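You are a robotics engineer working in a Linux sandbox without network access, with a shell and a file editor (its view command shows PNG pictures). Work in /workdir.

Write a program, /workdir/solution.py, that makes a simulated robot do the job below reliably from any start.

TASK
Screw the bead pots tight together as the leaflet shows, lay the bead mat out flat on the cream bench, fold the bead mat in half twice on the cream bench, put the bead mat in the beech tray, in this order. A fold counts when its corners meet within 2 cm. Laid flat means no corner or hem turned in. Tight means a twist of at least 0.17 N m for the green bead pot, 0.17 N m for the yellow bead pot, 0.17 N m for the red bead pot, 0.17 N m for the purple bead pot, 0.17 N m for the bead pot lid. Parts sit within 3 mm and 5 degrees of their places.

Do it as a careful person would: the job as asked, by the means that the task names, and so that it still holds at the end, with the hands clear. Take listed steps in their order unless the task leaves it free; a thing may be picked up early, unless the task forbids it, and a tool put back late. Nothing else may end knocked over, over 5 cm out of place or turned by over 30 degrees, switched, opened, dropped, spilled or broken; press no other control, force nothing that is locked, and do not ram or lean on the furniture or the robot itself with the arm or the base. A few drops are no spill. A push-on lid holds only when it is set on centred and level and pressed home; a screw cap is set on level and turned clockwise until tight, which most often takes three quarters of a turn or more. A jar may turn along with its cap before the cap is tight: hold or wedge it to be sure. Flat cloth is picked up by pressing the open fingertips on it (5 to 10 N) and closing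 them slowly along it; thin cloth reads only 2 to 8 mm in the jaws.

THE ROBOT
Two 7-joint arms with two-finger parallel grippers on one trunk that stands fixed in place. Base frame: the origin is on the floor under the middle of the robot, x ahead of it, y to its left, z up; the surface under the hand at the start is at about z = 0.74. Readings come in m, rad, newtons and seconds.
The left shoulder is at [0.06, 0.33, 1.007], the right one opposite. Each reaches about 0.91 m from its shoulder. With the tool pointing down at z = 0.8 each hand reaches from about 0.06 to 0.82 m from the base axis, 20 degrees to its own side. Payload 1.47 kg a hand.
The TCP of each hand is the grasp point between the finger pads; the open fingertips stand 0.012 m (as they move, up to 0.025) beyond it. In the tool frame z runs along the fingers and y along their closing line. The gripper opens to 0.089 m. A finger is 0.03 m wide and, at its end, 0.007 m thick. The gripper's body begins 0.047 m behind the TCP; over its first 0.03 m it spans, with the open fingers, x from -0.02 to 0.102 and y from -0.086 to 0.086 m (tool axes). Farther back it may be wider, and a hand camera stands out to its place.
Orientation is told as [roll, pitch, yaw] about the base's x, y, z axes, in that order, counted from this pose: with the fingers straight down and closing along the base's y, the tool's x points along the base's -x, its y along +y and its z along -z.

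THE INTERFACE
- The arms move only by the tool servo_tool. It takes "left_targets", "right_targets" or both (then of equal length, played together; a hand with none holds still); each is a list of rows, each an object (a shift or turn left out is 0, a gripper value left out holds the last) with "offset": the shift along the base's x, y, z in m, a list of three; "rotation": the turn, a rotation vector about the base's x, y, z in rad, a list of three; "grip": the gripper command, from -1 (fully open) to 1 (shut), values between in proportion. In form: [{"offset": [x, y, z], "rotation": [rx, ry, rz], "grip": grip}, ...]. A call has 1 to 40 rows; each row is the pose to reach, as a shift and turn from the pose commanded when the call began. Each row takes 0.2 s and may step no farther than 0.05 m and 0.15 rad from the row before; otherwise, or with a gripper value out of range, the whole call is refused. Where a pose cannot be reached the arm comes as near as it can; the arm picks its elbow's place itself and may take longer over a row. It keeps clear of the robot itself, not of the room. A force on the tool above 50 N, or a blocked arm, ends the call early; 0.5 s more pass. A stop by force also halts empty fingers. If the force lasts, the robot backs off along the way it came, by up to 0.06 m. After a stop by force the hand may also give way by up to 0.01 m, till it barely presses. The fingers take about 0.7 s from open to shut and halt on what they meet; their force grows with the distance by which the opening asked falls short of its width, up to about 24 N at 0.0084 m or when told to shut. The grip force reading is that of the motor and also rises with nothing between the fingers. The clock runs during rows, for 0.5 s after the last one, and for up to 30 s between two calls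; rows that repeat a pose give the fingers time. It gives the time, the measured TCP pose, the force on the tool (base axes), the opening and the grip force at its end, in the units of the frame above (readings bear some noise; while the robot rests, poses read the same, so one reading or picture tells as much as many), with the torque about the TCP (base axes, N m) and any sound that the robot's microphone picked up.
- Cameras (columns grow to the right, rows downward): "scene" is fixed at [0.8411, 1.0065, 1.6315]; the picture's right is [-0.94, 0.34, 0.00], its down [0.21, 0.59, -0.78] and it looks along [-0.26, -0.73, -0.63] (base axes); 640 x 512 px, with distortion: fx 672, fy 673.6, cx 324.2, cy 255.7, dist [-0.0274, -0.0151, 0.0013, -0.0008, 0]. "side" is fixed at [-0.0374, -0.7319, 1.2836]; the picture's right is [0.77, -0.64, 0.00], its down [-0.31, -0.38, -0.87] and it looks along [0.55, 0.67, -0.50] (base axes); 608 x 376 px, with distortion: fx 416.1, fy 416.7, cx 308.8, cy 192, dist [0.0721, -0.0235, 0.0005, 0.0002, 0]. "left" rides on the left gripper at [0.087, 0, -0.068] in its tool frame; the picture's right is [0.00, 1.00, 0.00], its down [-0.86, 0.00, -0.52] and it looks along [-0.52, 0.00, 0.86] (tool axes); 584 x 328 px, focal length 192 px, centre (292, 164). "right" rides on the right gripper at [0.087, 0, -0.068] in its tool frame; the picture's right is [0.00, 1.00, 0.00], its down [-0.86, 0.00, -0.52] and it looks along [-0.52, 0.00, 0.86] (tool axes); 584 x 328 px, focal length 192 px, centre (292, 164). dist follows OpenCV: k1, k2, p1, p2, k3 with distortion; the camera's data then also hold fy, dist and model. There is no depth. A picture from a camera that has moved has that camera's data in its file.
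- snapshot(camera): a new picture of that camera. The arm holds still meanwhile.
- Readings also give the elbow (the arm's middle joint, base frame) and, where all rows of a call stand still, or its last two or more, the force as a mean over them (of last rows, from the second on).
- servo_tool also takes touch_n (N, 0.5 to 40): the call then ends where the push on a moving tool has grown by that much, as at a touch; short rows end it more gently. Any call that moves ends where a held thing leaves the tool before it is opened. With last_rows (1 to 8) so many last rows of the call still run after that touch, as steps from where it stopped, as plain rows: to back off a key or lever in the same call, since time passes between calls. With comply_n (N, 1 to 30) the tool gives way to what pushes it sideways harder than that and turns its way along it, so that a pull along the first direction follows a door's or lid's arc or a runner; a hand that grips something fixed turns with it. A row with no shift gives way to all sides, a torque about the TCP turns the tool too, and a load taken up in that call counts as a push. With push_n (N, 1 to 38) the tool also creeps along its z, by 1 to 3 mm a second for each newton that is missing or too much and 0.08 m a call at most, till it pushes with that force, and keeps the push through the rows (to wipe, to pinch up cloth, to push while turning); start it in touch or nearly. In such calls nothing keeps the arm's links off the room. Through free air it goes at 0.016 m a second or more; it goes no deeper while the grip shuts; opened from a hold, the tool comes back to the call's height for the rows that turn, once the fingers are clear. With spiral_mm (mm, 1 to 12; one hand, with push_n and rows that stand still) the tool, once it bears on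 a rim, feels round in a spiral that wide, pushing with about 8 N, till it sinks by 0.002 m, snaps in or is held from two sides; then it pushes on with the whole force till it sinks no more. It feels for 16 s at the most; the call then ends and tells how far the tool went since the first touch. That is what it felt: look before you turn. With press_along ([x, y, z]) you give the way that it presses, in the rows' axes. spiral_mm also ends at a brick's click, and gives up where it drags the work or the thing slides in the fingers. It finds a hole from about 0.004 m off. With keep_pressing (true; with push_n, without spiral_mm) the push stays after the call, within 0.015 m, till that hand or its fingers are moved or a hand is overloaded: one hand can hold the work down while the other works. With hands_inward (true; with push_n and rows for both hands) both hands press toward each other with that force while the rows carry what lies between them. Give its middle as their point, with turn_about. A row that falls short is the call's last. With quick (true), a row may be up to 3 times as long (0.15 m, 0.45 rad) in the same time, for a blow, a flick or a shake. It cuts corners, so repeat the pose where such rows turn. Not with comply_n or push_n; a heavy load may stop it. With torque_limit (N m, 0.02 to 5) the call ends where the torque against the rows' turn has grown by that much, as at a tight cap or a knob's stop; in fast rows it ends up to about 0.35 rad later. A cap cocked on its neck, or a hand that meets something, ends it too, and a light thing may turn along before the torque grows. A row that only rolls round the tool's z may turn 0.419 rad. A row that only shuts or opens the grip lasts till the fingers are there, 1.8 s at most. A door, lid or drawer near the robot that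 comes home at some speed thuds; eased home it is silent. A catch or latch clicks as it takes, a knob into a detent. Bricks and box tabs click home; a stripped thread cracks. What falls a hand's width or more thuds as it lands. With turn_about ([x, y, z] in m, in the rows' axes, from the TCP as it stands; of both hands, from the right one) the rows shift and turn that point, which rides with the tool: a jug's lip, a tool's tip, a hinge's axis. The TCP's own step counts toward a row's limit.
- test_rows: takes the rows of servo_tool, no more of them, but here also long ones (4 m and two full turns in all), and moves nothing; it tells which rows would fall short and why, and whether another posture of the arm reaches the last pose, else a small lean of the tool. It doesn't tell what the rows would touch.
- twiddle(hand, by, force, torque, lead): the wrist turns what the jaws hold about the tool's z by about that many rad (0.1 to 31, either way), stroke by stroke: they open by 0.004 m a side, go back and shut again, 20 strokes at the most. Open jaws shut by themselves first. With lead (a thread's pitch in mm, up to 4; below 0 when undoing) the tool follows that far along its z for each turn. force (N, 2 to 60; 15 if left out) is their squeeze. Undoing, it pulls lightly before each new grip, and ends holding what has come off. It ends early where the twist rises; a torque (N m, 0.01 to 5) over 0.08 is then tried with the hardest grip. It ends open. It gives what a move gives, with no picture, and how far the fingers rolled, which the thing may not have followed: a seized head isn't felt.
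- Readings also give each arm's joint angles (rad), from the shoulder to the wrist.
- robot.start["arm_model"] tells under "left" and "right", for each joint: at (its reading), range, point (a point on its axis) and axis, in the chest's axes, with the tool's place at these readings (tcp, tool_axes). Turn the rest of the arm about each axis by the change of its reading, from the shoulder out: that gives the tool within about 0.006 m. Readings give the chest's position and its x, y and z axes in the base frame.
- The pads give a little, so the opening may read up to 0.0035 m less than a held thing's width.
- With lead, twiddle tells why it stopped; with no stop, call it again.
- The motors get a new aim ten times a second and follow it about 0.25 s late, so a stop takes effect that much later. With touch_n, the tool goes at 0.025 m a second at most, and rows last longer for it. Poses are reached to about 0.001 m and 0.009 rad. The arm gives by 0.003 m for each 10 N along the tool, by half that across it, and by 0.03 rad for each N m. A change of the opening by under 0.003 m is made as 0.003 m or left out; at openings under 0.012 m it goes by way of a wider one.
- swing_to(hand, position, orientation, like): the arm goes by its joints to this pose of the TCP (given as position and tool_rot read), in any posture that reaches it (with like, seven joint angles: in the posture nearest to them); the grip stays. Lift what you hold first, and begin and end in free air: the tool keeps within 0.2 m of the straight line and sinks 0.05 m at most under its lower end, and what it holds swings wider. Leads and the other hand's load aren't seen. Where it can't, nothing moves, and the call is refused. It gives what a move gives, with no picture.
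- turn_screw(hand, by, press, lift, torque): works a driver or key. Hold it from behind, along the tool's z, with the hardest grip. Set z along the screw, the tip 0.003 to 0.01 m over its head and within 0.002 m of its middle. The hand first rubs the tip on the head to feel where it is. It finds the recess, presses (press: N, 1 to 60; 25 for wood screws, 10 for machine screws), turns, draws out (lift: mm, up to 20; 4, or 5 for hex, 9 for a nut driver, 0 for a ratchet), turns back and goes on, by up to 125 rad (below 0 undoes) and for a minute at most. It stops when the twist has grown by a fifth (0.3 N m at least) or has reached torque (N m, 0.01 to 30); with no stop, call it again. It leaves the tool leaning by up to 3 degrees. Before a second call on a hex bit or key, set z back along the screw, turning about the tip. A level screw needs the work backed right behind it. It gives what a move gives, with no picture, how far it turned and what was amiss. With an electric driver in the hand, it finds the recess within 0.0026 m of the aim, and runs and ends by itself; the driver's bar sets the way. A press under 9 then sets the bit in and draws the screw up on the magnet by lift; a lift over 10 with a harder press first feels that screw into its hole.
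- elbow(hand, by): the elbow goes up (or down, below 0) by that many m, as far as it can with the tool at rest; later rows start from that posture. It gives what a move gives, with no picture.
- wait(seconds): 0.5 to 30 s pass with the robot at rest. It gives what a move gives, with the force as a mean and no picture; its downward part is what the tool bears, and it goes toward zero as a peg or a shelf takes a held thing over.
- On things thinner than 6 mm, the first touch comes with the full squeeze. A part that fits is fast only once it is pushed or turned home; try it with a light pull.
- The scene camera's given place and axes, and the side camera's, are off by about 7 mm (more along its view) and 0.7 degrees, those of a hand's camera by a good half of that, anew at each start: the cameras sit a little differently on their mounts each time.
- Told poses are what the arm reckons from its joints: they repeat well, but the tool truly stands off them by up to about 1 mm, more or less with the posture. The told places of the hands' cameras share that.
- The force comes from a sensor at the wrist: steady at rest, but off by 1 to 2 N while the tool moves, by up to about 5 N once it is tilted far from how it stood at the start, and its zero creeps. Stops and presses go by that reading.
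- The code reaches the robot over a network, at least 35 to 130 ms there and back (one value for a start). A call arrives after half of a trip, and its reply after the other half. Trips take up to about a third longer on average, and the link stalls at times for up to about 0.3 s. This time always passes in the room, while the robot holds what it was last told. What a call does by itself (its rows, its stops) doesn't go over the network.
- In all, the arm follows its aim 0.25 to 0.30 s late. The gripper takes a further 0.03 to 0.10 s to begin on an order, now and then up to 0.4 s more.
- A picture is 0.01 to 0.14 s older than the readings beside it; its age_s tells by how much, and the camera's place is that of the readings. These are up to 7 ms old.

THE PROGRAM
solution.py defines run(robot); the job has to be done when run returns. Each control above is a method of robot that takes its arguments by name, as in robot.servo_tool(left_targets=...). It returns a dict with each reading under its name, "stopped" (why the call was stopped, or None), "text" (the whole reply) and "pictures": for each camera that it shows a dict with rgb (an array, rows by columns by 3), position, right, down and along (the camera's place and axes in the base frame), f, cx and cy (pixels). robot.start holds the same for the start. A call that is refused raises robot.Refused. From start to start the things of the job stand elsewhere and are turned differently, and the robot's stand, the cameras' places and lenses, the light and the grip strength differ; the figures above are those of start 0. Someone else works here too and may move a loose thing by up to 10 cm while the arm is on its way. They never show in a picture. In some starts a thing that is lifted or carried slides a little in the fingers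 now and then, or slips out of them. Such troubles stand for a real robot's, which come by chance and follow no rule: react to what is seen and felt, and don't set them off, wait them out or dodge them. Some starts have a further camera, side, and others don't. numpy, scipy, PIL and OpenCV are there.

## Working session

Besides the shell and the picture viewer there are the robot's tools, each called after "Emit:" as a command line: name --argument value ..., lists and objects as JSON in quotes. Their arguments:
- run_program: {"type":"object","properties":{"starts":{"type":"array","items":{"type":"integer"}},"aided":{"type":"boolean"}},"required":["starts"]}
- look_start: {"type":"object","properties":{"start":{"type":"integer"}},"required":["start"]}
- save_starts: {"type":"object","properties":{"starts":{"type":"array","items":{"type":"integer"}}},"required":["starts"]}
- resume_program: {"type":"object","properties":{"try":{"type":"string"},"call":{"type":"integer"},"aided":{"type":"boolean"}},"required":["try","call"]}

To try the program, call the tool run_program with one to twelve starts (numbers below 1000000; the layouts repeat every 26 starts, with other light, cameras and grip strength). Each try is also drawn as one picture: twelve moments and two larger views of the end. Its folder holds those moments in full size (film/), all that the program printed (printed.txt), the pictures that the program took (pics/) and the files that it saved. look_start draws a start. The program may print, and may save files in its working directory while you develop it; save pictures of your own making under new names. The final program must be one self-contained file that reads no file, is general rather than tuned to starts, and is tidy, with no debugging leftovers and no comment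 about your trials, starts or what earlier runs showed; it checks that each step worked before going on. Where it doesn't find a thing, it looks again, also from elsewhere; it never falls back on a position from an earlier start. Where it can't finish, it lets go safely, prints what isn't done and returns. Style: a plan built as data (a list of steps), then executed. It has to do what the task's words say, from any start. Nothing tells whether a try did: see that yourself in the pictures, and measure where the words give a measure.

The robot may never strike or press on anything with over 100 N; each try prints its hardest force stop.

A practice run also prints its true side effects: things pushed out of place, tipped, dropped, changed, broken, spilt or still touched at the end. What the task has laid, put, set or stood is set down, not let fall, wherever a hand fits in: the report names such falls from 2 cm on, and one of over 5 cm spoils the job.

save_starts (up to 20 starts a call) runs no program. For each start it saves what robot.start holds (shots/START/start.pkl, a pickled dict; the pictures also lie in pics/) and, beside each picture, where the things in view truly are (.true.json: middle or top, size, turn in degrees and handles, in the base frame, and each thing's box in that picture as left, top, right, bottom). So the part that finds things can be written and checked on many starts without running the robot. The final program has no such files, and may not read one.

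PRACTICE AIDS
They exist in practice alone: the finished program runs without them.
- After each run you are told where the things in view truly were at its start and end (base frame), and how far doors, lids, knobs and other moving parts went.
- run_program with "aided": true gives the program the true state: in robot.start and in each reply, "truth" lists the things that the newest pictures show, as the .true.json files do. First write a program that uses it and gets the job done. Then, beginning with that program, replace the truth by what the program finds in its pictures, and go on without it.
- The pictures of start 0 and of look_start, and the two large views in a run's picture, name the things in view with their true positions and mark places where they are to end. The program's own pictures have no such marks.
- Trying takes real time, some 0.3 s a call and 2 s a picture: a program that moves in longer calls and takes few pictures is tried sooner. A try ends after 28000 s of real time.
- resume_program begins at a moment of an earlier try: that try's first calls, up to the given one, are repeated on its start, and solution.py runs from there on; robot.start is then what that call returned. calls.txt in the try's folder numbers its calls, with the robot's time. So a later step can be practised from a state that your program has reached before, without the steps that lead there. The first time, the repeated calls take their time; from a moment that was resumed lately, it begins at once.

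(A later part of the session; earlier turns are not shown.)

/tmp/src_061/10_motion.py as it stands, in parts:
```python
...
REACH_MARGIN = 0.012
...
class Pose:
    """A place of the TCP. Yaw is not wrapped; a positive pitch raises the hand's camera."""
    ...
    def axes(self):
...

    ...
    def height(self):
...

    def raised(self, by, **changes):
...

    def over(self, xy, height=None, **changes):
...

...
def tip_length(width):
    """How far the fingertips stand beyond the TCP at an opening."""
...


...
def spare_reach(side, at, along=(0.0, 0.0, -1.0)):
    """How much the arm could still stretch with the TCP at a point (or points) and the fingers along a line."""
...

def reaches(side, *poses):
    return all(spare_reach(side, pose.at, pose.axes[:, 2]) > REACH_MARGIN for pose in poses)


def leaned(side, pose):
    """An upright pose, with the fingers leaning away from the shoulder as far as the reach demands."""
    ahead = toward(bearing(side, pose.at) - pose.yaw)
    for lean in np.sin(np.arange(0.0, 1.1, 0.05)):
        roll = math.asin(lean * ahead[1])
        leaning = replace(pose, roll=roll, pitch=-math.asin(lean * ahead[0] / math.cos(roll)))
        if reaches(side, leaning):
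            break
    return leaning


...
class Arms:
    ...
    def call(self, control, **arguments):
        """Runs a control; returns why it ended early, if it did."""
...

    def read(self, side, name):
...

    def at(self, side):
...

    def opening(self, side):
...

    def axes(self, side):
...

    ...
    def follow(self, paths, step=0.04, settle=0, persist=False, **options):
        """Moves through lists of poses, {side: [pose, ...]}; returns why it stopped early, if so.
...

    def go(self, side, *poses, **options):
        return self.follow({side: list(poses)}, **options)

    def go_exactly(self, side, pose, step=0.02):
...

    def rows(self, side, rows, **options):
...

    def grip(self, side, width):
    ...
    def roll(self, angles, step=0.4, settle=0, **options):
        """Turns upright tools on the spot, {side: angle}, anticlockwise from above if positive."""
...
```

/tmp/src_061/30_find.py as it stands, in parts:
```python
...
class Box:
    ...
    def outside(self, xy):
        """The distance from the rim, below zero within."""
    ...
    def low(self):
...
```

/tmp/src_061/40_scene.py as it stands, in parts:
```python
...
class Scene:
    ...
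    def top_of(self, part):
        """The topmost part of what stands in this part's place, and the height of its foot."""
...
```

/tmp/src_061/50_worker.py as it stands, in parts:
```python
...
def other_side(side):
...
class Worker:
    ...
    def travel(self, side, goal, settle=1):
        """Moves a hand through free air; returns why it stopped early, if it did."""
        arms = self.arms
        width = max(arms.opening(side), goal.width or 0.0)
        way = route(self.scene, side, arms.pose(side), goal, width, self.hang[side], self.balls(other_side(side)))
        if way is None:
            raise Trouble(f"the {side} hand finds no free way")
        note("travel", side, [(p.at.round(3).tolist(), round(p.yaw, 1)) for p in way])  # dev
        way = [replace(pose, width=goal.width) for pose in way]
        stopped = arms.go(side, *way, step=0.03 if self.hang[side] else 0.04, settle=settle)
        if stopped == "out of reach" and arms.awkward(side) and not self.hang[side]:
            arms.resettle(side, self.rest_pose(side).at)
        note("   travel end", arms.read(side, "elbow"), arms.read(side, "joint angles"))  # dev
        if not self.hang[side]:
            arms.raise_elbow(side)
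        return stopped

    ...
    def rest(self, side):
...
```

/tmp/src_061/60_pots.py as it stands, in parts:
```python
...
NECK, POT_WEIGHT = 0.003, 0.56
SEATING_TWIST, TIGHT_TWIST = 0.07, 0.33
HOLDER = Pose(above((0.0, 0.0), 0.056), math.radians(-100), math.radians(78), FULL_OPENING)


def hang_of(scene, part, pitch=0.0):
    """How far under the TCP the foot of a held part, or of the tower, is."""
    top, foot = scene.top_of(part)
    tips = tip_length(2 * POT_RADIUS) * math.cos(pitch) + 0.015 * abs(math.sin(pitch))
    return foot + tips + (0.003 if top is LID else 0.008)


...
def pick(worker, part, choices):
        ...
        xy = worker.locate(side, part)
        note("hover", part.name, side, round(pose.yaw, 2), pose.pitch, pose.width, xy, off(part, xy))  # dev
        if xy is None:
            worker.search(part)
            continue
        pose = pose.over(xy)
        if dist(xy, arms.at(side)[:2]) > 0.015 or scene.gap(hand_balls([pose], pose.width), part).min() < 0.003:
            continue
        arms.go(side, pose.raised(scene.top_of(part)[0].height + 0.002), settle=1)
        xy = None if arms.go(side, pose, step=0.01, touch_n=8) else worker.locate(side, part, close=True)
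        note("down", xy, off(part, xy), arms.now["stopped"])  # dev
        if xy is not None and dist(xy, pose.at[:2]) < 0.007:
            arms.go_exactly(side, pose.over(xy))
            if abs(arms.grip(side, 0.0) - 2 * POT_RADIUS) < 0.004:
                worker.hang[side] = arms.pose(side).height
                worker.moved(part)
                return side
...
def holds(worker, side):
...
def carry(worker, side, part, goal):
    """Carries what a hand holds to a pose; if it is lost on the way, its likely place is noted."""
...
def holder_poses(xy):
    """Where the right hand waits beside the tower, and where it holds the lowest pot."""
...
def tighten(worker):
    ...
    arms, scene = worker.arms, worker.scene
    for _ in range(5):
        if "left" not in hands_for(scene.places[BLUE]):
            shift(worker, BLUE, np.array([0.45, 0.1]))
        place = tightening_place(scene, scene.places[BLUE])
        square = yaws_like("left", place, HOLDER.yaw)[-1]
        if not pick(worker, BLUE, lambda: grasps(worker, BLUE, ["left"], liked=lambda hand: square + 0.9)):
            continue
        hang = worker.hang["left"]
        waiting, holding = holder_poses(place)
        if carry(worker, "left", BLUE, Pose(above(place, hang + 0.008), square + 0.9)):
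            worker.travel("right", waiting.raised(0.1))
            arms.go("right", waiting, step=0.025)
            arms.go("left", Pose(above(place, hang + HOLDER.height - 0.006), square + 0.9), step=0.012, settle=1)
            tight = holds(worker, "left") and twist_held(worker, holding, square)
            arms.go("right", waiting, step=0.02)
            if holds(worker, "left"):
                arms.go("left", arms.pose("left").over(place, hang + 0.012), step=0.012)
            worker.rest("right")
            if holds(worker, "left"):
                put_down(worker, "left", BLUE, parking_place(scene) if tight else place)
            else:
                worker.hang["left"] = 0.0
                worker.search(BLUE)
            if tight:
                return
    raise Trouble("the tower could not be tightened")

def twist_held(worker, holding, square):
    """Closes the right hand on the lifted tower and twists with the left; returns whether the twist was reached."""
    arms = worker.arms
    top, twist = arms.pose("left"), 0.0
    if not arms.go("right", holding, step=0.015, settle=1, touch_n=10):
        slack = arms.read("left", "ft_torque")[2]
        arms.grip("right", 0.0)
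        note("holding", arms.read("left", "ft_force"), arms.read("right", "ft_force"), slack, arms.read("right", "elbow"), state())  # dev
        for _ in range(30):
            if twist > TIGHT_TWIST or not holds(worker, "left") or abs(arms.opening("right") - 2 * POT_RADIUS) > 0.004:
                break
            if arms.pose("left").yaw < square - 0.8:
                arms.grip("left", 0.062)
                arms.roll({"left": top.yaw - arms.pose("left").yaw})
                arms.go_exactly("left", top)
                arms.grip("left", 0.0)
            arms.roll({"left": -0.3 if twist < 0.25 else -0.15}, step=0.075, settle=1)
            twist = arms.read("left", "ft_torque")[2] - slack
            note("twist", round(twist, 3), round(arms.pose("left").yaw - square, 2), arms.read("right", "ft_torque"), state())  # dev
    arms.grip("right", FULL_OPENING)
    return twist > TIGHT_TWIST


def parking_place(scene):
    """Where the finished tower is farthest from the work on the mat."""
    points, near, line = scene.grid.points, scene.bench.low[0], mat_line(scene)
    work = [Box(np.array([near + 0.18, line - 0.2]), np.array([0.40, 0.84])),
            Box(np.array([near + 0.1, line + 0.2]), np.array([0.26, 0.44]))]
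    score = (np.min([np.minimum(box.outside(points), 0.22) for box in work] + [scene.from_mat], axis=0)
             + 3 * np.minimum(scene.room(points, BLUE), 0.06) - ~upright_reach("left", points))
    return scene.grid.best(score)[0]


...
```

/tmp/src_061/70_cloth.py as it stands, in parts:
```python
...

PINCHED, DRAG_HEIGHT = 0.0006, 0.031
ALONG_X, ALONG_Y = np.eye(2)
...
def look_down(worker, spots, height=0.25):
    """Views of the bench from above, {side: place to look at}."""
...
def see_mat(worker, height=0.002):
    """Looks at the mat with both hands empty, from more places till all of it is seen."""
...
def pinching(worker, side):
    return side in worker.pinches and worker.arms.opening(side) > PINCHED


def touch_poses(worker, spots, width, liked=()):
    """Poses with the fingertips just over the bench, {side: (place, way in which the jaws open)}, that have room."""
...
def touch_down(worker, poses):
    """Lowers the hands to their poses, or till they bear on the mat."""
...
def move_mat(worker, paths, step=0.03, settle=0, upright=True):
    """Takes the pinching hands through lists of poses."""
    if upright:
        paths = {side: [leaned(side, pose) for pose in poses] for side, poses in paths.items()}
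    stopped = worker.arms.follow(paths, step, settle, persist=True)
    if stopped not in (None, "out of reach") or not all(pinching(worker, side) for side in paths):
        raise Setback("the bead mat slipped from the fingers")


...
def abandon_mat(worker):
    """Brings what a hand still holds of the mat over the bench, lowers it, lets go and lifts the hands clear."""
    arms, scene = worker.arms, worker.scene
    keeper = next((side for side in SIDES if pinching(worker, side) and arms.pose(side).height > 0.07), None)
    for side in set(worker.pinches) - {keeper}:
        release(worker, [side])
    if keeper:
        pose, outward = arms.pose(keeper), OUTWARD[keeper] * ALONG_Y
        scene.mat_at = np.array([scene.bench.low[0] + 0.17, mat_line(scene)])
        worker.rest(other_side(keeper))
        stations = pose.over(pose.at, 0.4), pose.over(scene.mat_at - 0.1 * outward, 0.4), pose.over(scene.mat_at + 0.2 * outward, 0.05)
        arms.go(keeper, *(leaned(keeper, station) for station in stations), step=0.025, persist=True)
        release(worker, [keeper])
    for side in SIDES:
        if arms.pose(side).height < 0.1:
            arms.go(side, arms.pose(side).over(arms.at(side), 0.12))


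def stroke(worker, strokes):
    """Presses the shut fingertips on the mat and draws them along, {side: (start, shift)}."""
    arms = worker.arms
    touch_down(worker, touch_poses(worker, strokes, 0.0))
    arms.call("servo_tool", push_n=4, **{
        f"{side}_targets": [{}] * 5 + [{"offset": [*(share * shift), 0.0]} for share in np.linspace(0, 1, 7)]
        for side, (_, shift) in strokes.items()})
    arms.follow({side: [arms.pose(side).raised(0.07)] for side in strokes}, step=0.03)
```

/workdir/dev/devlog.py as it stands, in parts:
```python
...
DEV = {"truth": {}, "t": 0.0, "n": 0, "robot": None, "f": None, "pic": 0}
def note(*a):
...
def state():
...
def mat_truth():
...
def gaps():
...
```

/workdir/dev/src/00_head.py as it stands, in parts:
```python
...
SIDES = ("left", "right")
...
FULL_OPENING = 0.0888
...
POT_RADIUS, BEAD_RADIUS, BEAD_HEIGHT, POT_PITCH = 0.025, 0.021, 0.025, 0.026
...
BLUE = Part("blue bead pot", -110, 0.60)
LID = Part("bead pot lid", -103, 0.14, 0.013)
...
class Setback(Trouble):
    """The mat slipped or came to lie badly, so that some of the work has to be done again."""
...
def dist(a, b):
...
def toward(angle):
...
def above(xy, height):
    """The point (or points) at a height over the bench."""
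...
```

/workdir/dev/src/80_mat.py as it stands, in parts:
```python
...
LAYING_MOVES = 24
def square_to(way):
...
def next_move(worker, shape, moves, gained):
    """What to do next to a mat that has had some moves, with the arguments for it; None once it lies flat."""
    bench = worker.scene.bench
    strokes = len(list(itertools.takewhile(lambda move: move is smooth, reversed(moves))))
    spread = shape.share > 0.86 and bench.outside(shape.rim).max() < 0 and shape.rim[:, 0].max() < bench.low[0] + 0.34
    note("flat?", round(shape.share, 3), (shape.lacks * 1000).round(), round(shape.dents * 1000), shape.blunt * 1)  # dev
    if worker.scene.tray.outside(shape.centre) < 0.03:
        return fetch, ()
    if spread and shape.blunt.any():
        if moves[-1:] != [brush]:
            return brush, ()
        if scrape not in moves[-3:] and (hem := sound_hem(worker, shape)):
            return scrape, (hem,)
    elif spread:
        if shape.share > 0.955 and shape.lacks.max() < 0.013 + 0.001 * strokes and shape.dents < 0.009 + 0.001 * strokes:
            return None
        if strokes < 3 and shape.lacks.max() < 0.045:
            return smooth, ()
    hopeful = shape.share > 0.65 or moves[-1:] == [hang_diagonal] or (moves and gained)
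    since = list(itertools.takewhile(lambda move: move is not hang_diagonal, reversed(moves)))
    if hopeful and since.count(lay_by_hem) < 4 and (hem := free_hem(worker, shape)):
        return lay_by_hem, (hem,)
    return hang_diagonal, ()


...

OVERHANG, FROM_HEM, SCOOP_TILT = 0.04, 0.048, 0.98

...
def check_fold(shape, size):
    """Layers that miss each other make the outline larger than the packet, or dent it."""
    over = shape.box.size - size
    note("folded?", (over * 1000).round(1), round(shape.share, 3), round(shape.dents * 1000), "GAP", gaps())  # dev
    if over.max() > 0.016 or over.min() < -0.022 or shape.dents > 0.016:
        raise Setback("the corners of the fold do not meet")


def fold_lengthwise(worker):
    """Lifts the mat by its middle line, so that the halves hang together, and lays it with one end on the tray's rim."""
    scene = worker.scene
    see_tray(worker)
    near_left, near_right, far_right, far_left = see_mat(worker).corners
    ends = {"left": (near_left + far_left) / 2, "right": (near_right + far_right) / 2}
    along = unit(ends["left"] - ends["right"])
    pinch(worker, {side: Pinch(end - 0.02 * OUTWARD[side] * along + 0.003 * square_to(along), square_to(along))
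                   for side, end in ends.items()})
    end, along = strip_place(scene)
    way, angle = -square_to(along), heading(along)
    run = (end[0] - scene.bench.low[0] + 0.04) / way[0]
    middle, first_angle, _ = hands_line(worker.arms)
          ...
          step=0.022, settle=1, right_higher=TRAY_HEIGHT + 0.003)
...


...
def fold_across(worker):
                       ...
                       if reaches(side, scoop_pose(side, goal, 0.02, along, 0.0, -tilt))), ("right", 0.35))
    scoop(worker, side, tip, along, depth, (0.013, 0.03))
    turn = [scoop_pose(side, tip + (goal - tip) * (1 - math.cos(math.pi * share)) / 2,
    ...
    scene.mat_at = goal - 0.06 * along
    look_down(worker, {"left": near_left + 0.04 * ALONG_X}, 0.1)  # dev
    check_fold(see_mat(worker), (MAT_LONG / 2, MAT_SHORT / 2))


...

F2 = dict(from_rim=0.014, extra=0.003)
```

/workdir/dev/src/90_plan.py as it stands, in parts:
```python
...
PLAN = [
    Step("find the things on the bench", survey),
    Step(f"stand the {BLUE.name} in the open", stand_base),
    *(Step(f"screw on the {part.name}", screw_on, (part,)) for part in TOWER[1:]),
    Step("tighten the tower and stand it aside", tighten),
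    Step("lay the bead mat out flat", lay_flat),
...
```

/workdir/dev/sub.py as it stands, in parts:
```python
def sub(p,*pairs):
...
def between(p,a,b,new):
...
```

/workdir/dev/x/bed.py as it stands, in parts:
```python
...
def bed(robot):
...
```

```bash
cd /workdir/dev; cp -r src /tmp/src_062; cat x/bed.py | head -60; cat sub.py; grep -n "persist" src/*.py x/lib.py x/bed.py
```

```text
def clear_pots(w):
    """test bed only: sets the pots along the bench's ends, by the truth"""
    a, s = w.arms, w.scene
    w.landmarks.clear(); w.sightings.clear()
    for part in TOWER: s.places[part] = np.array(DEV["truth"][part.name]["centre"][:2])
    for part in sorted(TOWER, key=lambda p: s.places[p][0]) + [None] + list(TOWER):
        if part is None: w.rest("left"); w.rest("right"); DEV["robot"].snapshot(camera="scene"); continue
        if abs(DEV["truth"][part.name]["centre"][1] - s.bench.centre[1]) > .49: continue
        for attempt in range(2):
            DEV["robot"].snapshot(camera="scene") if attempt else None
            xy = s.places[part] = np.array(DEV["truth"][part.name]["centre"][:2])
            found = grasps(w, part, SIDES, (0.0, 0.35, 0.6, -0.35, 0.8, 1.0))
            if not found: break
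            _, side, pose = found[0]
            if dist(xy, a.at(other_side(side))[:2]) < .35: w.rest(other_side(side))
            w.travel(side, pose.raised(.05), settle=0); a.go(side, pose, step=.02)
            if abs(a.grip(side, 0.0) - .05) > .005:
                a.grip(side, .075); a.go(side, pose.raised(.06)); continue
            w.moved(part)
            pts = s.grid.points
            score = OUTWARD[side] * pts[..., 1] + .35 * pts[..., 0] - 5 * (s.room(pts) < .033) - 5 * ~upright_reach(side, pts)
            to = s.grid.best(score)[0]
            pose = replace(pose, width=None)
            goal = Pose(above(to, hang_of(s, part)), min(yaws_like(side, to, math.pi / 2, math.pi), key=lambda y: abs(y - pose.yaw)))
            a.go(side, pose.raised(.09), goal.raised(.09), goal.raised(.003), step=.045); a.grip(side, .056); a.go(side, goal.raised(.08))
            w.moved(part, to); break
def bed(robot):
    w = Worker(robot); survey(w); clear_pots(w); note("STEP lay"); return w
def resumed(robot):
    w = bare_worker(robot)
    for part in TOWER:
        if part.name in DEV["truth"] and len(w.scene.stack) == 1: w.scene.places[part] = np.array(DEV["truth"][part.name]["centre"][:2])
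    return w
def sub(p,*pairs):
    p='/workdir/dev/src/'+p; s=open(p).read()
    for a,b in pairs:
        assert s.count(a)==1,(p,a,s.count(a))
        s=s.replace(a,b)
    open(p,'w').write(s)
def between(p,a,b,new):
    p='/workdir/dev/src/'+p; s=open(p).read(); i=s.index(a); j=s.index(b,i) if b else len(s)
    open(p,'w').write(s[:i]+new+s[j:])
src/10_motion.py:139:    def follow(self, paths, step=0.04, settle=0, persist=False, **options):
src/10_motion.py:142:        If it persists, it goes on past poses that are out of reach.
src/10_motion.py:153:            if stopped == "out of reach" and persist and any(rows.values()):
src/10_motion.py:154:                return self.follow(rows, step, 0, persist, **options) or stopped
src/70_cloth.py:131:    stopped = worker.arms.follow(paths, step, settle, persist=True)
src/70_cloth.py:256:        arms.go(keeper, *(leaned(keeper, station) for station in stations), step=0.025, persist=True)
src/80_mat.py:328:    arms.go(side, back, back.raised(0.06, roll=pose.roll * 0.7), back.raised(0.1, roll=0.0), step=0.02, persist=True)
```

```bash
cd /workdir/dev; cat src/20_view.py; grep -n "^def \|^class " src/30_find.py; grep -n -A12 "def mat_share" src/*.py
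```

```text
# ---------------------------------------------------------------- pictures

class Grid:
    """Square cells on the bench plane; rows run along x, columns along y."""

    def __init__(self, low, high, cell):
        self.low, self.cell = np.asarray(low, float), cell
        self.xs, self.ys = (np.arange(a, b, cell) for a, b in zip(low, high))
        self.points = np.stack(np.meshgrid(self.xs, self.ys, indexing="ij"), -1)

    @classmethod
    def around(cls, xy, reach, cell):
        return cls(np.asarray(xy)[:2] - reach, np.asarray(xy)[:2] + reach, cell)

    def place(self, index):
        return self.low + np.asarray(index) * self.cell

    def best(self, values):
        index = np.unravel_index(np.argmax(values), values.shape)
        return self.place(index), float(values[index])

    def value(self, values, xy):
        index = np.moveaxis((np.asarray(xy) - self.low) / self.cell, -1, 0)
        return ndimage.map_coordinates(values.astype(np.float32), index, order=1)

    def ring_mean(self, values, inner, outer):
        span = np.arange(-round(outer / self.cell), round(outer / self.cell) + 1) * self.cell
        radius = np.hypot(*np.meshgrid(span, span))
        kernel = ((radius >= inner) & (radius <= outer)).astype(np.float32)
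        return cv2.filter2D(values.astype(np.float32), -1, kernel / kernel.sum())


class Camera:
    """A hand's camera: its lens, and what is learnt of how it sits on its mount and shows the bench."""

    def __init__(self, picture):
        self.focal = np.array([picture["f"], picture.get("fy", picture["f"])], float)
        self.centre = np.array([picture["cx"], picture["cy"]], float)
        self.lens = picture.get("dist")
        self.mount = np.zeros(6)
        self.bench_chroma = None

    def pixels(self, local, mount):
        """Where points, given in the camera's told axes, show in its picture."""
        seen = (local - mount[:3]) @ Rotation.from_rotvec(mount[3:]).as_matrix()
        flat = seen[..., :2] / np.maximum(seen[..., 2:], 1e-3)
        if self.lens is not None:
            k1, k2, p1, p2, k3 = self.lens
            flat = np.clip(flat, -2.0, 2.0)
            square = (flat ** 2).sum(-1, keepdims=True)
            flat = (flat * (1 + square * (k1 + square * (k2 + square * k3)))
                    + 2 * flat * (flat @ (p2, p1))[..., None] + square * (p2, p1))
        return self.centre + self.focal * flat


class View:
    """A picture, with its colours told against those of the bench."""

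    def __init__(self, picture, camera):
        self.camera = camera
        self.origin = np.array(picture["position"], float)
        self.frame = np.array([picture[axis] for axis in ("right", "down", "along")], float)
        self.rgb = np.asarray(picture["rgb"], np.float32)
        red, green, blue = np.moveaxis(np.log(self.rgb + 8), -1, 0)
        self.light = (red + green + blue) / 3
        self.chroma = (red - green) / math.sqrt(2) + 1j * (red + green - 2 * blue) / math.sqrt(6)
        self.take_out_bench()
        self.clear = self.not_fingers()

    def take_out_bench(self):
        if self.camera.bench_chroma is None:
            patch = above(Grid.around(self.origin[:2] + (0.17, 0.0), (0.13, 0.35), 0.005).points, 0.0)
            bright = self.sample(self.light, patch, np.nan)
            bright = bright > np.nanpercentile(bright, 45)
            self.camera.bench_chroma = complex(*(np.median(self.sample(part, patch)[bright])
                                                 for part in (self.chroma.real, self.chroma.imag)))
        self.chroma -= self.camera.bench_chroma
        bench = (np.abs(self.chroma) < 0.06) & (self.light > np.percentile(self.light, 30))
        self.light -= np.median(self.light[bench]) if bench.sum() > 500 else np.percentile(self.light, 90)

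    def not_fingers(self):
        chroma = self.smooth_chroma(1.5)
        dark = (self.light < -1.15) & ((chroma * toward_hue(MAT_HUE)).real < 0.33) & (np.abs(chroma) < 0.45)
        labels = ndimage.label(cv2.morphologyEx(dark.astype(np.uint8), cv2.MORPH_OPEN, np.ones((5, 5), np.uint8)))[0]
        fingers = np.isin(labels, labels[-45:]) & (labels > 0)
        return 1.0 - cv2.dilate(fingers.astype(np.uint8), np.ones((5, 5), np.uint8)).astype(np.float32)

    def smooth_chroma(self, blur):
        real, imaginary = (cv2.GaussianBlur(part, (0, 0), blur) for part in (self.chroma.real, self.chroma.imag))
        return real + 1j * imaginary

    def hide(self, corners):
        """Leaves out what a solid with these corners covers."""
        points = np.concatenate([np.linspace(a, b, 12) for a in corners for b in corners])
        points = points[(points - self.origin) @ self.frame[2] > 0.02]
        if len(points) > 2:
            cv2.fillConvexPoly(self.clear, cv2.convexHull(self.pixels(points).round().astype(np.int32)), 0.0)

    def pixels(self, points):
        return self.camera.pixels((points - self.origin) @ self.frame.T, self.camera.mount)

    @staticmethod
    def at_pixels(image, pixels, outside=0.0):
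        table = pixels.reshape(-1, pixels.shape[-2], 2).astype(np.float32)
        values = cv2.remap(np.ascontiguousarray(image, np.float32), np.clip(table, -9, 9999), None,
                           cv2.INTER_LINEAR, borderValue=outside)
        return values.reshape(pixels.shape[:-1])

    def sample(self, image, points, outside=0.0):
        return self.at_pixels(image, self.pixels(points), outside)

    def tint(self, hue, strength):
        """Each pixel's share, 0 to 1, of a colour."""
        turned = self.chroma * toward_hue(hue)
        return np.clip((turned.real - 1.5 * np.maximum(np.abs(turned.imag) - 0.03, 0)) / strength, 0, 1)

    def dots(self):
        """Light specks such as beads show; edges and creases do not count."""
        green = cv2.GaussianBlur(self.rgb[..., 1], (0, 0), 0.6)
        slant = np.eye(7, dtype=np.uint8)
        lines = np.ones((1, 7), np.uint8), np.ones((7, 1), np.uint8), slant, slant[::-1].copy()
        smooth = np.max([cv2.morphologyEx(green, cv2.MORPH_OPEN, line) for line in lines], axis=0)
        return (green - smooth) / np.percentile(green, 85)

    def whiteness(self):
        """How much bluer and how much lighter than the bench the pale pixels are, and which they are."""
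        pale = (np.abs(self.chroma) < 0.33) * self.clear
        bluer = (self.chroma * toward_hue(LID.hue)).real
        return bluer / LID.strength, (self.light + 0.8 * bluer) / 0.4, pale

    def bare_bench(self):
        chroma = self.smooth_chroma(1.0)
        lines = np.abs(cv2.GaussianBlur(self.light, (0, 0), 0.8) - cv2.GaussianBlur(self.light, (0, 0), 2.0))
        return ((np.abs(chroma) < 0.14) & ((chroma * toward_hue(LID.hue)).real < 0.075)
                & (cv2.GaussianBlur(lines, (0, 0), 1.5) < 0.03)).astype(np.float32)


def toward_hue(hue):
    return np.complex64(np.exp(-1j * math.radians(hue)))


4:class Box:
34:def fused(views, grid, image, height=0.0):
42:def fit_box(grid, evidence, size, yaws, depth=np.inf):
58:def find_bench(views):
65:def find_leaflet(views, bench):
74:def leaflet_corners(leaflet):
80:def can_corners(xy, height):
85:def find_tray(views, bench, last=None):
97:def mat_share(view):
101:def levels(stack, foot=0.0):
106:def top_response(view, part, grid, foot):
133:def wall_response(view, part, grid, foot):
141:def spot(views, stack, grid, allowed=True):
153:class Outline:
214:class Sighting:
224:def calibrate(cameras, sightings):
src/30_find.py:97:def mat_share(view):
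src/30_find.py-98-    return view.tint(MAT_HUE, 0.5)
src/30_find.py-99-
src/30_find.py-100-
src/30_find.py-101-def levels(stack, foot=0.0):
src/30_find.py-102-    """The parts of a stack with the heights of their feet, the topmost first."""
src/30_find.py-103-    return [(part, foot + POT_PITCH * level) for level, part in enumerate(stack)][::-1]
src/30_find.py-104-
src/30_find.py-105-
src/30_find.py-106-def top_response(view, part, grid, foot):
src/30_find.py-107-    """How much each cell looks like the middle of a part's top, and whether the view shows the cell."""
src/30_find.py-108-    points = above(grid.points, foot + min(part.height, 0.02))
src/30_find.py-109-    seen = view.sample(view.clear, points)
```

```bash
cd /workdir/dev; cat > /tmp/e.py <<'EOF'
from sub import *
sub('10_motion.py',
('''def reaches(side, *poses):
    return all(spare_reach(side, pose.at, pose.axes[:, 2]) > REACH_MARGIN for pose in poses)


def leaned(side, pose):''','''def reaches(side, *poses, margin=REACH_MARGIN):
    return all(spare_reach(side, pose.at, pose.axes[:, 2]) > margin for pose in poses)


def leaned(side, pose, margin=REACH_MARGIN):'''),
('        if reaches(side, leaning):','        if reaches(side, leaning, margin=margin):'),
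('''    def follow(self, paths, step=0.04, settle=0, persist=False, **options):
        """Moves through lists of poses, {side: [pose, ...]}; returns why it stopped early, if so.

        If it persists, it goes on past poses that are out of reach.
        """
''','''    def follow(self, paths, step=0.04, settle=0, **options):
        """Moves through lists of poses, {side: [pose, ...]}; returns why it stopped early, if so."""
'''),
('''            if stopped == "out of reach" and persist and any(rows.values()):
                return self.follow(rows, step, 0, persist, **options) or stopped
''',''),
('''    def go(self, side, *poses, **options):''','''    def persist(self, paths, step, settle=0, upright=True):
        """Follows paths; where an arm falls short it goes on with its fingers leaning farther, and at last unturned."""
        for margin in (REACH_MARGIN, 0.035, 0.06, 0.08):
            leader = next(iter(paths))
            stations = [self.at(leader), *(pose.at for pose in paths[leader])]
            stopped = self.follow({side: [leaned(side, pose, margin) if upright else pose for pose in poses]
                                   for side, poses in paths.items()}, step, settle)
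            if stopped != "out of reach":
                return stopped
            if all(dist(self.at(side), poses[-1].at) < 0.012 for side, poses in paths.items()):
                return None
            leg = np.argmin([dist(a, self.at(leader)) + dist(self.at(leader), b) - dist(a, b)
                             for a, b in zip(stations, stations[1:])])
            paths = {side: [replace(pose, yaw=self.pose(side).yaw) if margin > REACH_MARGIN else pose
                            for pose in poses[leg:]] for side, poses in paths.items()}
        return stopped

    def go(self, side, *poses, **options):'''))
sub('70_cloth.py',
('return side in worker.pinches and worker.arms.opening(side) > PINCHED','return side in worker.pinches and 0.0006 < worker.arms.opening(side) < 0.022'),
('PINCHED, DRAG_HEIGHT = 0.0006, 0.031','DRAG_HEIGHT = 0.031'),
('''    if upright:
        paths = {side: [leaned(side, pose) for pose in poses] for side, poses in paths.items()}
    stopped = worker.arms.follow(paths, step, settle, persist=True)
    if stopped not in (None, "out of reach") or not all(pinching(worker, side) for side in paths):
        raise Setback("the bead mat slipped from the fingers")
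''','''    stopped = worker.arms.persist(paths, step, settle, upright)
    if not all(pinching(worker, side) for side in paths):
        raise Setback("the bead mat slipped from the fingers")
    if stopped:
        raise Setback("a hand could not follow its way with the bead mat")
'''),
('''        stations = pose.over(pose.at, 0.4), pose.over(scene.mat_at - 0.1 * outward, 0.4), pose.over(scene.mat_at + 0.2 * outward, 0.05)
        arms.go(keeper, *(leaned(keeper, station) for station in stations), step=0.025, persist=True)
''','''        stations = (pose.at, 0.4), (scene.mat_at - 0.1 * outward, 0.4), (scene.mat_at + 0.2 * outward, 0.05)
        arms.persist({keeper: [pose.over(*station) for station in stations]}, step=0.025)
'''),
('''def stroke(worker, strokes):
    """Presses the shut fingertips on the mat and draws them along, {side: (start, shift)}."""
    arms = worker.arms
    touch_down(worker, touch_poses(worker, strokes, 0.0))
    arms.call("servo_tool", push_n=4, **{''','''def stroke(worker, strokes, width=0.0, force=4):
    """Presses the fingertips on the mat, abreast if they are open, and draws them along, {side: (start, shift)}."""
    arms = worker.arms
    touch_down(worker, touch_poses(worker, {side: (start, square_to(shift) if width else shift)
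                                            for side, (start, shift) in strokes.items()}, width))
    arms.call("servo_tool", push_n=force, **{'''))
sub('80_mat.py',
('back.raised(0.1, roll=0.0), step=0.02, persist=True)','back.raised(0.1, roll=0.0), step=0.02)'),
('0.003 * square_to(along), square_to(along))','0.0055 * square_to(along), square_to(along))'),
('(0.013, 0.03))','(0.0115, 0.03))'),
('F2 = dict(from_rim=0.014, extra=0.003)','F2 = dict(from_rim=0.008, extra=0.0)'),
('OVERHANG, FROM_HEM, SCOOP_TILT = 0.04, 0.048, 0.98','OVERHANG, FROM_HEM, SCOOP_TILT = 0.03, 0.048, 0.98'),
('''    look_down(worker, {"left": near_left + 0.04 * ALONG_X}, 0.1)  # dev
''',''),
('    near_left, near_right, far_right, far_left = see_mat(worker).corners\n','    near_left, near_right, far_right, far_left = see_mat(worker).corners\n    name_layers(far_left, near_left, near_right, far_right)  # dev\n'),
)
sub('60_pots.py',
('''def hang_of(scene, part, pitch=0.0):
    """How far under the TCP the foot of a held part, or of the tower, is."""
    top, foot = scene.top_of(part)
    tips = tip_length(2 * POT_RADIUS) * math.cos(pitch) + 0.015 * abs(math.sin(pitch))
    return foot + tips + (0.003 if top is LID else 0.008)
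''','''def grip_depth(scene, part):
    """How far down from its top the fingertips hold a part, or the tower."""
    return LID_DEPTH if part is LID else TOWER_DEPTH if scene.top_of(part)[0] is LID else POT_DEPTH


def hang_of(scene, part, pitch=0.0):
    """How far under the TCP the foot of a held part, or of the tower, is."""
    tips = tip_length(2 * POT_RADIUS) * math.cos(pitch) + 0.015 * abs(math.sin(pitch))
    return scene.height(part) - grip_depth(scene, part) + tips
'''),
('SEATING_TWIST, TIGHT_TWIST = 0.07, 0.33\n','SEATING_TWIST, TIGHT_TWIST = 0.07, 0.33\nLID_DEPTH, POT_DEPTH, TOWER_DEPTH, TOWER_LIFT = 0.010, 0.023, 0.030, 0.05\n'),
('HOLDER = Pose(above((0.0, 0.0), 0.056)','HOLDER = Pose(above((0.0, 0.0), TOWER_LIFT + 0.006)'),
('pose.raised(scene.top_of(part)[0].height + 0.002), settle=1)','pose.raised(grip_depth(scene, part) + 0.008), settle=1)'),
('''        hang = worker.hang["left"]
        waiting, holding = holder_poses(place)
        if carry(worker, "left", BLUE, Pose(above(place, hang + 0.008), square + 0.9)):
            worker.travel("right", waiting.raised(0.1))
            arms.go("right", waiting, step=0.025)
            arms.go("left", Pose(above(place, hang + HOLDER.height - 0.006), square + 0.9), step=0.012, settle=1)
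            tight = holds(worker, "left") and twist_held(worker, holding, square)
            arms.go("right", waiting, step=0.02)
            if holds(worker, "left"):
                arms.go("left", arms.pose("left").over(place, hang + 0.012), step=0.012)
''','''        standing = Pose(above(place, worker.hang["left"]), square + 0.9)
        waiting, holding = holder_poses(place)
        if carry(worker, "left", BLUE, standing.raised(0.008)):
            arms.go("left", standing.raised(-0.012), step=0.004, touch_n=3)
            worker.travel("right", waiting.raised(0.1))
            arms.go("right", waiting, step=0.025)
            arms.go("left", standing.over(place, arms.pose("left").height + TOWER_LIFT), step=0.012, settle=1)
            tight = holds(worker, "left") and twist_held(worker, holding, standing.raised(TOWER_LIFT), square - 0.8)
            arms.go("right", waiting, step=0.02)
            if holds(worker, "left"):
                arms.go("left", standing.raised(0.012), step=0.012)
'''))
between('60_pots.py','def twist_held(','def parking_place(','''def regrip(arms, side, pose):
    arms.grip(side, 0.062)
    arms.roll({side: pose.yaw - arms.pose(side).yaw})
    arms.go_exactly(side, pose)
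    arms.grip(side, 0.0)


def twist_held(worker, holding, lifted, last_yaw):
    """Shuts the right hand on the lifted tower and twists the lid with the left; returns whether it is tight."""
    arms, twist = worker.arms, 0.0
    if arms.go("right", holding, step=0.015, settle=1, touch_n=10):
        return False
    slack = arms.read("left", "ft_torque")[2]
    if abs(arms.grip("right", 0.0) - 2 * POT_RADIUS) < 0.004:
        note("holding", arms.read("left", "ft_force"), arms.read("right", "ft_force"), slack, arms.read("right", "elbow"), state())  # dev
        for turn in range(30):
            if turn == 0 or arms.pose("left").yaw < last_yaw:
                regrip(arms, "left", lifted.raised(TOWER_DEPTH - LID_DEPTH))
            arms.roll({"left": -0.3 if twist < 0.25 else -0.15}, step=0.075, settle=1)
            twist = arms.read("left", "ft_torque")[2] - slack
            note("twist", round(twist, 3), round(arms.pose("left").yaw - last_yaw, 2), arms.read("right", "ft_torque"), state())  # dev
            if twist > TIGHT_TWIST or any(abs(arms.opening(side) - 2 * POT_RADIUS) > 0.004 for side in SIDES):
                break
        regrip(arms, "left", lifted)
    arms.grip("right", FULL_OPENING)
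    return twist > TIGHT_TWIST


''')
sub('50_worker.py',
('stopped = arms.go(side, *way, step=0.03 if self.hang[side] else 0.04, settle=settle)','stopped = arms.go(side, *way, step=0.04 - 0.05 * math.sqrt(self.hang[side]), settle=settle)'))
EOF
PYTHONPATH=. python3 /tmp/e.py; cd ../runs; for d in 062_start*; do awk -v d=${d#062_start} '/mat area/{c=$NF; o=$8} /flat\?/{f=$0; sub(/.*flat\? /,"",f); s=$4; getline; if ($3=="hems") getline; if (s>0.9) print d, o, f, $3, $4, c}' $d/log.txt; done | sed 's/  */ /g' | cut -c1-150
```

```text
26 0.91 0.91 [14. 6. 1. 41.] 31 [0 0 0 0] ACT smooth [[566,199,7],[603,-154,1],[352,-161,1],[355,182,1]]
26 0.98 0.996 [ 7. 4. 1. -3.] 5 [0 0 0 0] ACT hem [[583,204,6],[605,-150,1],[353,-160,1],[328,188,3]]
26 0.95 0.973 [ 4. 2. 22. 20.] 9 [0 0 0 0] ACT smooth [[628,152,1],[632,-164,2],[377,-156,1],[392,197,4]]
26 1.0 1.005 [6. 2. 8. 6.] 7 [0 0 0 0] STEP fold [[640,196,1],[638,-156,2],[385,-154,1],[388,197,4]]
27 0.91 0.932 [20. 8. 2. 25.] 9 [0 0 0 0] ACT smooth [[381,162,6],[399,-175,1],[645,-169,5],[613,184,1]]
27 0.98 0.984 [17. 8. 1. 3.] 8 [0 0 0 0] ACT hem [[373,166,4],[404,-173,1],[650,-166,5],[625,189,1]]
27 0.98 0.989 [ 1. 3. 13. 12.] 8 [0 0 0 0] ACT smooth [[442,211,5],[412,-142,1],[665,-156,1],[686,186,1]]
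27 1.0 1.013 [5. 1. 3. 1.] 6 [0 0 0 0] STEP fold [[441,208,5],[411,-142,1],[666,-165,1],[692,190,1]]
28 0.93 0.942 [ 5. 4. 9. 31.] 19 [0 0 0 0] ACT smooth [[679,-152,8],[699,194,2],[480,226,3],[430,-122,4]]
28 0.99 0.999 [-3. 5. 11. 2.] 7 [0 0 0 1] ACT brush [[678,-141,9],[704,203,1],[453,233,4],[430,-122,4]]
28 0.99 1.003 [ 1. 3. 7. -1.] 5 [0 0 0 0] STEP fold [[678,-141,9],[706,205,2],[453,233,5],[430,-122,4]]
28 0.97 0.979 [ 8. 1. 7. 13.] 7 [0 0 0 0] ACT smooth [[678,172,4],[655,-176,1],[400,-155,1],[440,193,6]]
28 0.98 0.983 [8. 3. 8. 9.] 8 [0 0 0 0] STEP fold [[686,175,1],[656,-174,1],[401,-147,1],[442,200,7]]
30 0.96 0.97 [8. 6. 7. 2.] 10 [0 0 0 0] ACT hem [[382,175,1],[411,-175,1],[660,-160,9],[636,186,1]]
30 0.98 0.986 [4. 4. 8. 2.] 9 [0 0 0 0] STEP fold [[426,180,1],[437,-176,1],[687,-157,15],[681,185,1]]
30 0.99 0.996 [14. 5. 1. 8.] 10 [1 0 0 0] ACT brush [[410,-193,1],[405,154,1],[642,179,3],[662,-174,7]]
30 1.0 1.008 [-1. 3. 0. 17.] 15 [1 0 0 0] ACT hem [[393,-166,1],[374,178,-12],[612,214,3],[646,-138,7]]
30 0.93 0.932 [ 4. 35. 25. 4.] 12 [0 0 1 0] ACT brush [[440,-190,1],[437,165,1],[689,157,1],[646,-169,1]]
30 0.94 0.947 [ 5. 36. 14. 1.] 14 [0 0 1 0] ACT scrape [[490,-241,1],[463,112,1],[714,131,1],[696,-212,1]]
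30 0.94 0.953 [12. 18. 4. 20.] 19 [0 1 0 0] ACT brush [[649,-190,1],[638,161,9],[408,166,4],[411,-181,1]]
30 0.95 0.956 [12. 18. 12. 16.] 10 [0 1 0 0] ACT hem [[649,-190,1],[640,161,9],[408,166,4],[411,-181,1]]
31 0.97 0.993 [ 6. -0. 4. 8.] 5 [0 0 0 0] STEP fold [[706,-140,10],[689,201,16],[449,202,1],[452,-150,1]]
32 0.94 0.971 [ 2. 2. -14. 80.] 60 [0 0 0 1] ACT scrape [[309,219,10],[319,-132,1],[571,-126,1],[476,153,1]]
32 0.95 0.974 [ 3. 20. 10. -0.] 14 [0 0 0 0] ACT smooth [[579,169,6],[583,-173,1],[349,-188,1],[325,163,1]]
32 0.98 1.008 [-1. 1. 7. 2.] 7 [0 0 0 0] STEP fold [[580,168,6],[601,-174,2],[350,-195,2],[326,161,1]]
32 0.91 0.931 [ 6. 12. 7. 38.] 22 [0 0 0 0] ACT smooth [[293,-165,1],[301,183,10],[510,188,3],[535,-160,1]]
32 0.99 1.013 [ 4. 12. -0. -2.] 5 [0 0 0 0] STEP fold [[291,-162,1],[286,187,12],[538,194,2],[535,-159,1]]
33 0.96 0.966 [18. 8. 2. 10.] 11 [0 0 0 0] ACT smooth [[257,162,21],[254,-179,1],[499,-182,11],[499,169,1]]
33 0.96 0.972 [6. 5. 6. 7.] 14 [0 0 0 0] ACT smooth [[256,196,9],[240,-153,1],[486,-167,12],[500,178,1]]
33 0.99 1.015 [ 3. 6. 0. -1.] 10 [0 0 0 0] STEP fold [[272,208,8],[242,-142,1],[486,-167,12],[526,182,1]]
33 0.97 0.996 [4. 6. 6. 2.] 8 [0 0 0 0] STEP fold [[497,191,2],[483,-158,1],[235,-151,6],[248,194,11]]
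35 0.92 0.949 [-0. 40. 16. 8.] 13 [0 0 0 0] ACT smooth [[289,176,1],[312,-175,12],[518,-171,1],[536,171,1]]
35 0.97 0.99 [-2. -0. 18. 10.] 9 [0 0 0 0] ACT smooth [[291,175,1],[296,-181,10],[545,-172,3],[539,165,1]]
35 1.0 1.021 [ 2. -2. 2. 4.] 5 [0 0 0 0] STEP fold [[292,172,1],[298,-180,10],[549,-184,2],[544,171,1]]
35 0.9 0.923 [34. 21. 4. 2.] 12 [0 0 1 0] ACT brush [[506,185,8],[490,-168,1],[269,-154,5],[258,170,9]]
35 0.98 1.009 [ 8. 5. 3. -0.] 8 [0 0 1 0] ACT scrape [[510,173,7],[547,-179,1],[305,-202,14],[262,141,9]]
35 0.97 0.988 [ 6. 16. 4. 8.] 9 [0 0 0 0] ACT smooth [[251,172,1],[258,-175,14],[489,-185,8],[496,165,1]]
35 0.99 1.002 [ 4. -0. -0. 10.] 5 [0 0 0 0] STEP fold [[251,169,1],[247,-178,14],[497,-190,5],[497,162,1]]
35 0.95 0.977 [ 8. 3. 29. 19.] 21 [0 0 1 0] ACT brush [[489,179,7],[481,-151,1],[261,-183,1],[258,164,4]]
35 0.97 1.004 [10. -1. 23. 11.] 24 [0 0 1 0] ACT scrape [[512,149,6],[520,-182,1],[289,-215,1],[275,129,4]]
36 0.94 0.967 [ 4. 6. 12. 29.] 12 [0 0 0 1] ACT brush [[402,178,1],[384,-172,1],[635,-177,1],[627,164,1]]
36 0.95 0.986 [ 6. 8. 12. 12.] 9 [0 0 0 0] STEP fold [[402,178,1],[384,-172,1],[635,-177,1],[641,163,1]]
47 0.95 0.973 [10. 6. 33. 21.] 25 [0 0 0 1] ACT brush [[251,167,1],[263,-181,1],[511,-176,7],[446,129,1]]
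47 0.97 0.984 [14. 4. 15. 34.] 32 [0 0 0 1] ACT scrape [[250,167,1],[264,-179,1],[514,-173,8],[450,129,1]]
47 0.97 0.987 [ 6. 2. 8. 10.] 5 [0 0 0 0] STEP fold [[504,178,12],[511,-171,1],[256,-168,1],[262,182,7]]
```

```bash
cd /workdir/dev; cat > /tmp/e.py <<'EOF'
from sub import *
sub('80_mat.py',
('spread = shape.share > 0.86 and bench.outside(shape.rim).max() < 0 and','spread = shape.share > 0.86 and bench.outside(shape.rim).max() < 0.01 and'),
('round(shape.dents * 1000), "GAP", gaps())  # dev','round(shape.dents * 1000), layers(), "GAP", gaps())  # dev'))
EOF
PYTHONPATH=. python3 /tmp/e.py
cat >> devlog.py <<'EOF'
def name_layers(*places):
    c = mat_truth()
    if c is not None: DEV["order"] = [int(np.argmin(np.linalg.norm(c[:, :2] - p, axis=1))) for p in places]
def layer_corners():
    c = mat_truth()
    return None if c is None or "order" not in DEV else c[DEV["order"]]
def layers():
    """offsets of the layers' corners in mm (x, y, z): after one fold top minus bottom at each end, after two against the lowest"""
    c = layer_corners()
    if c is None: return ""
    mm = lambda v: str((v * 1000).round().astype(int).tolist()).replace(" ", "")
    return "L" + mm(c[1] - c[0]) + "R" + mm(c[2] - c[3]) if dist(c[0], c[3]) > .25 else "Q" + mm(c[1:] - c[0])
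def keep_views(w, tag, views, floor):
    c = layer_corners()
    pickle.dump(dict(views=[(v.rgb.astype(np.uint8), v.origin, v.frame, v.camera.focal, v.camera.centre, v.camera.lens, v.camera.mount.copy(), v.camera.bench_chroma) for v in views],
                     corners=c, floor=floor, tray=(w.scene.tray.centre, w.scene.tray.yaw)), open(f"v{DEV['n']:03d}_{tag}.pkl", "wb"))
EOF
cat > x/b4.py <<'EOF'
def check_fold(shape, size):
    over = shape.box.size - size
    note("folded?", (over * 1000).round(1), round(shape.share, 3), round(shape.dents * 1000), layers(), "GAP", gaps())
    DEV["shape"] = shape
    if gaps() > 55: raise Setback("gross")
def close_views(w, tag, floor):
    box = DEV["shape"].box; along = toward(box.yaw); views = []
    side = "right" if tag.startswith("tray") else "left"
    w.rest(other_side(side))
    for at in (0.085, -0.085, 0.16):
        xy = box.centre + at * along
        views += look_down(w, {side: xy + (0.02, 0)}, 0.11)
    keep_views(w, tag, views, floor)
def drag(w):
    c = layer_corners(); box = DEV["shape"].box; along = toward(box.yaw)
    d = ((c[0] + c[1] - c[2] - c[3]) / 2)[:2] @ along
    if d < 0.008: return
    stroke(w, {"right": (box.centre + (0.04 - d) * along, (d + 0.002) * along)}, 0.06, 3)
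    shape = see_mat(w, 0.009); note("dragged", round(d * 1000), layers(), "GAP", gaps()); DEV["shape"] = shape
    close_views(w, "tray2", .005)
def MAIN(robot):
    global LAYING_MOVES, OVERHANG
    w = bed(robot); LAYING_MOVES = 9; DEV["cap"] = 800
    OVERHANG = (0.025, 0.032)[int(w.scene.bench.low[0] * 1e4) % 2]; note("OVERHANG", OVERHANG)
    while DEV["t"] < 520:
        try:
            for step in PLAN[-4:]:
                note("STEP", step.words); step.action(w, *step.arguments)
                if step.action is fold_across: close_views(w, "bench", 0.)
            close_views(w, "tray", .005); drag(w)
        except Setback as e:
            note("setback", e); abandon_mat(w)
EOF
python3 build.py x/lib.py x/bed.py x/b4.py; python3 ck.py
```

```text
undefined set()
```

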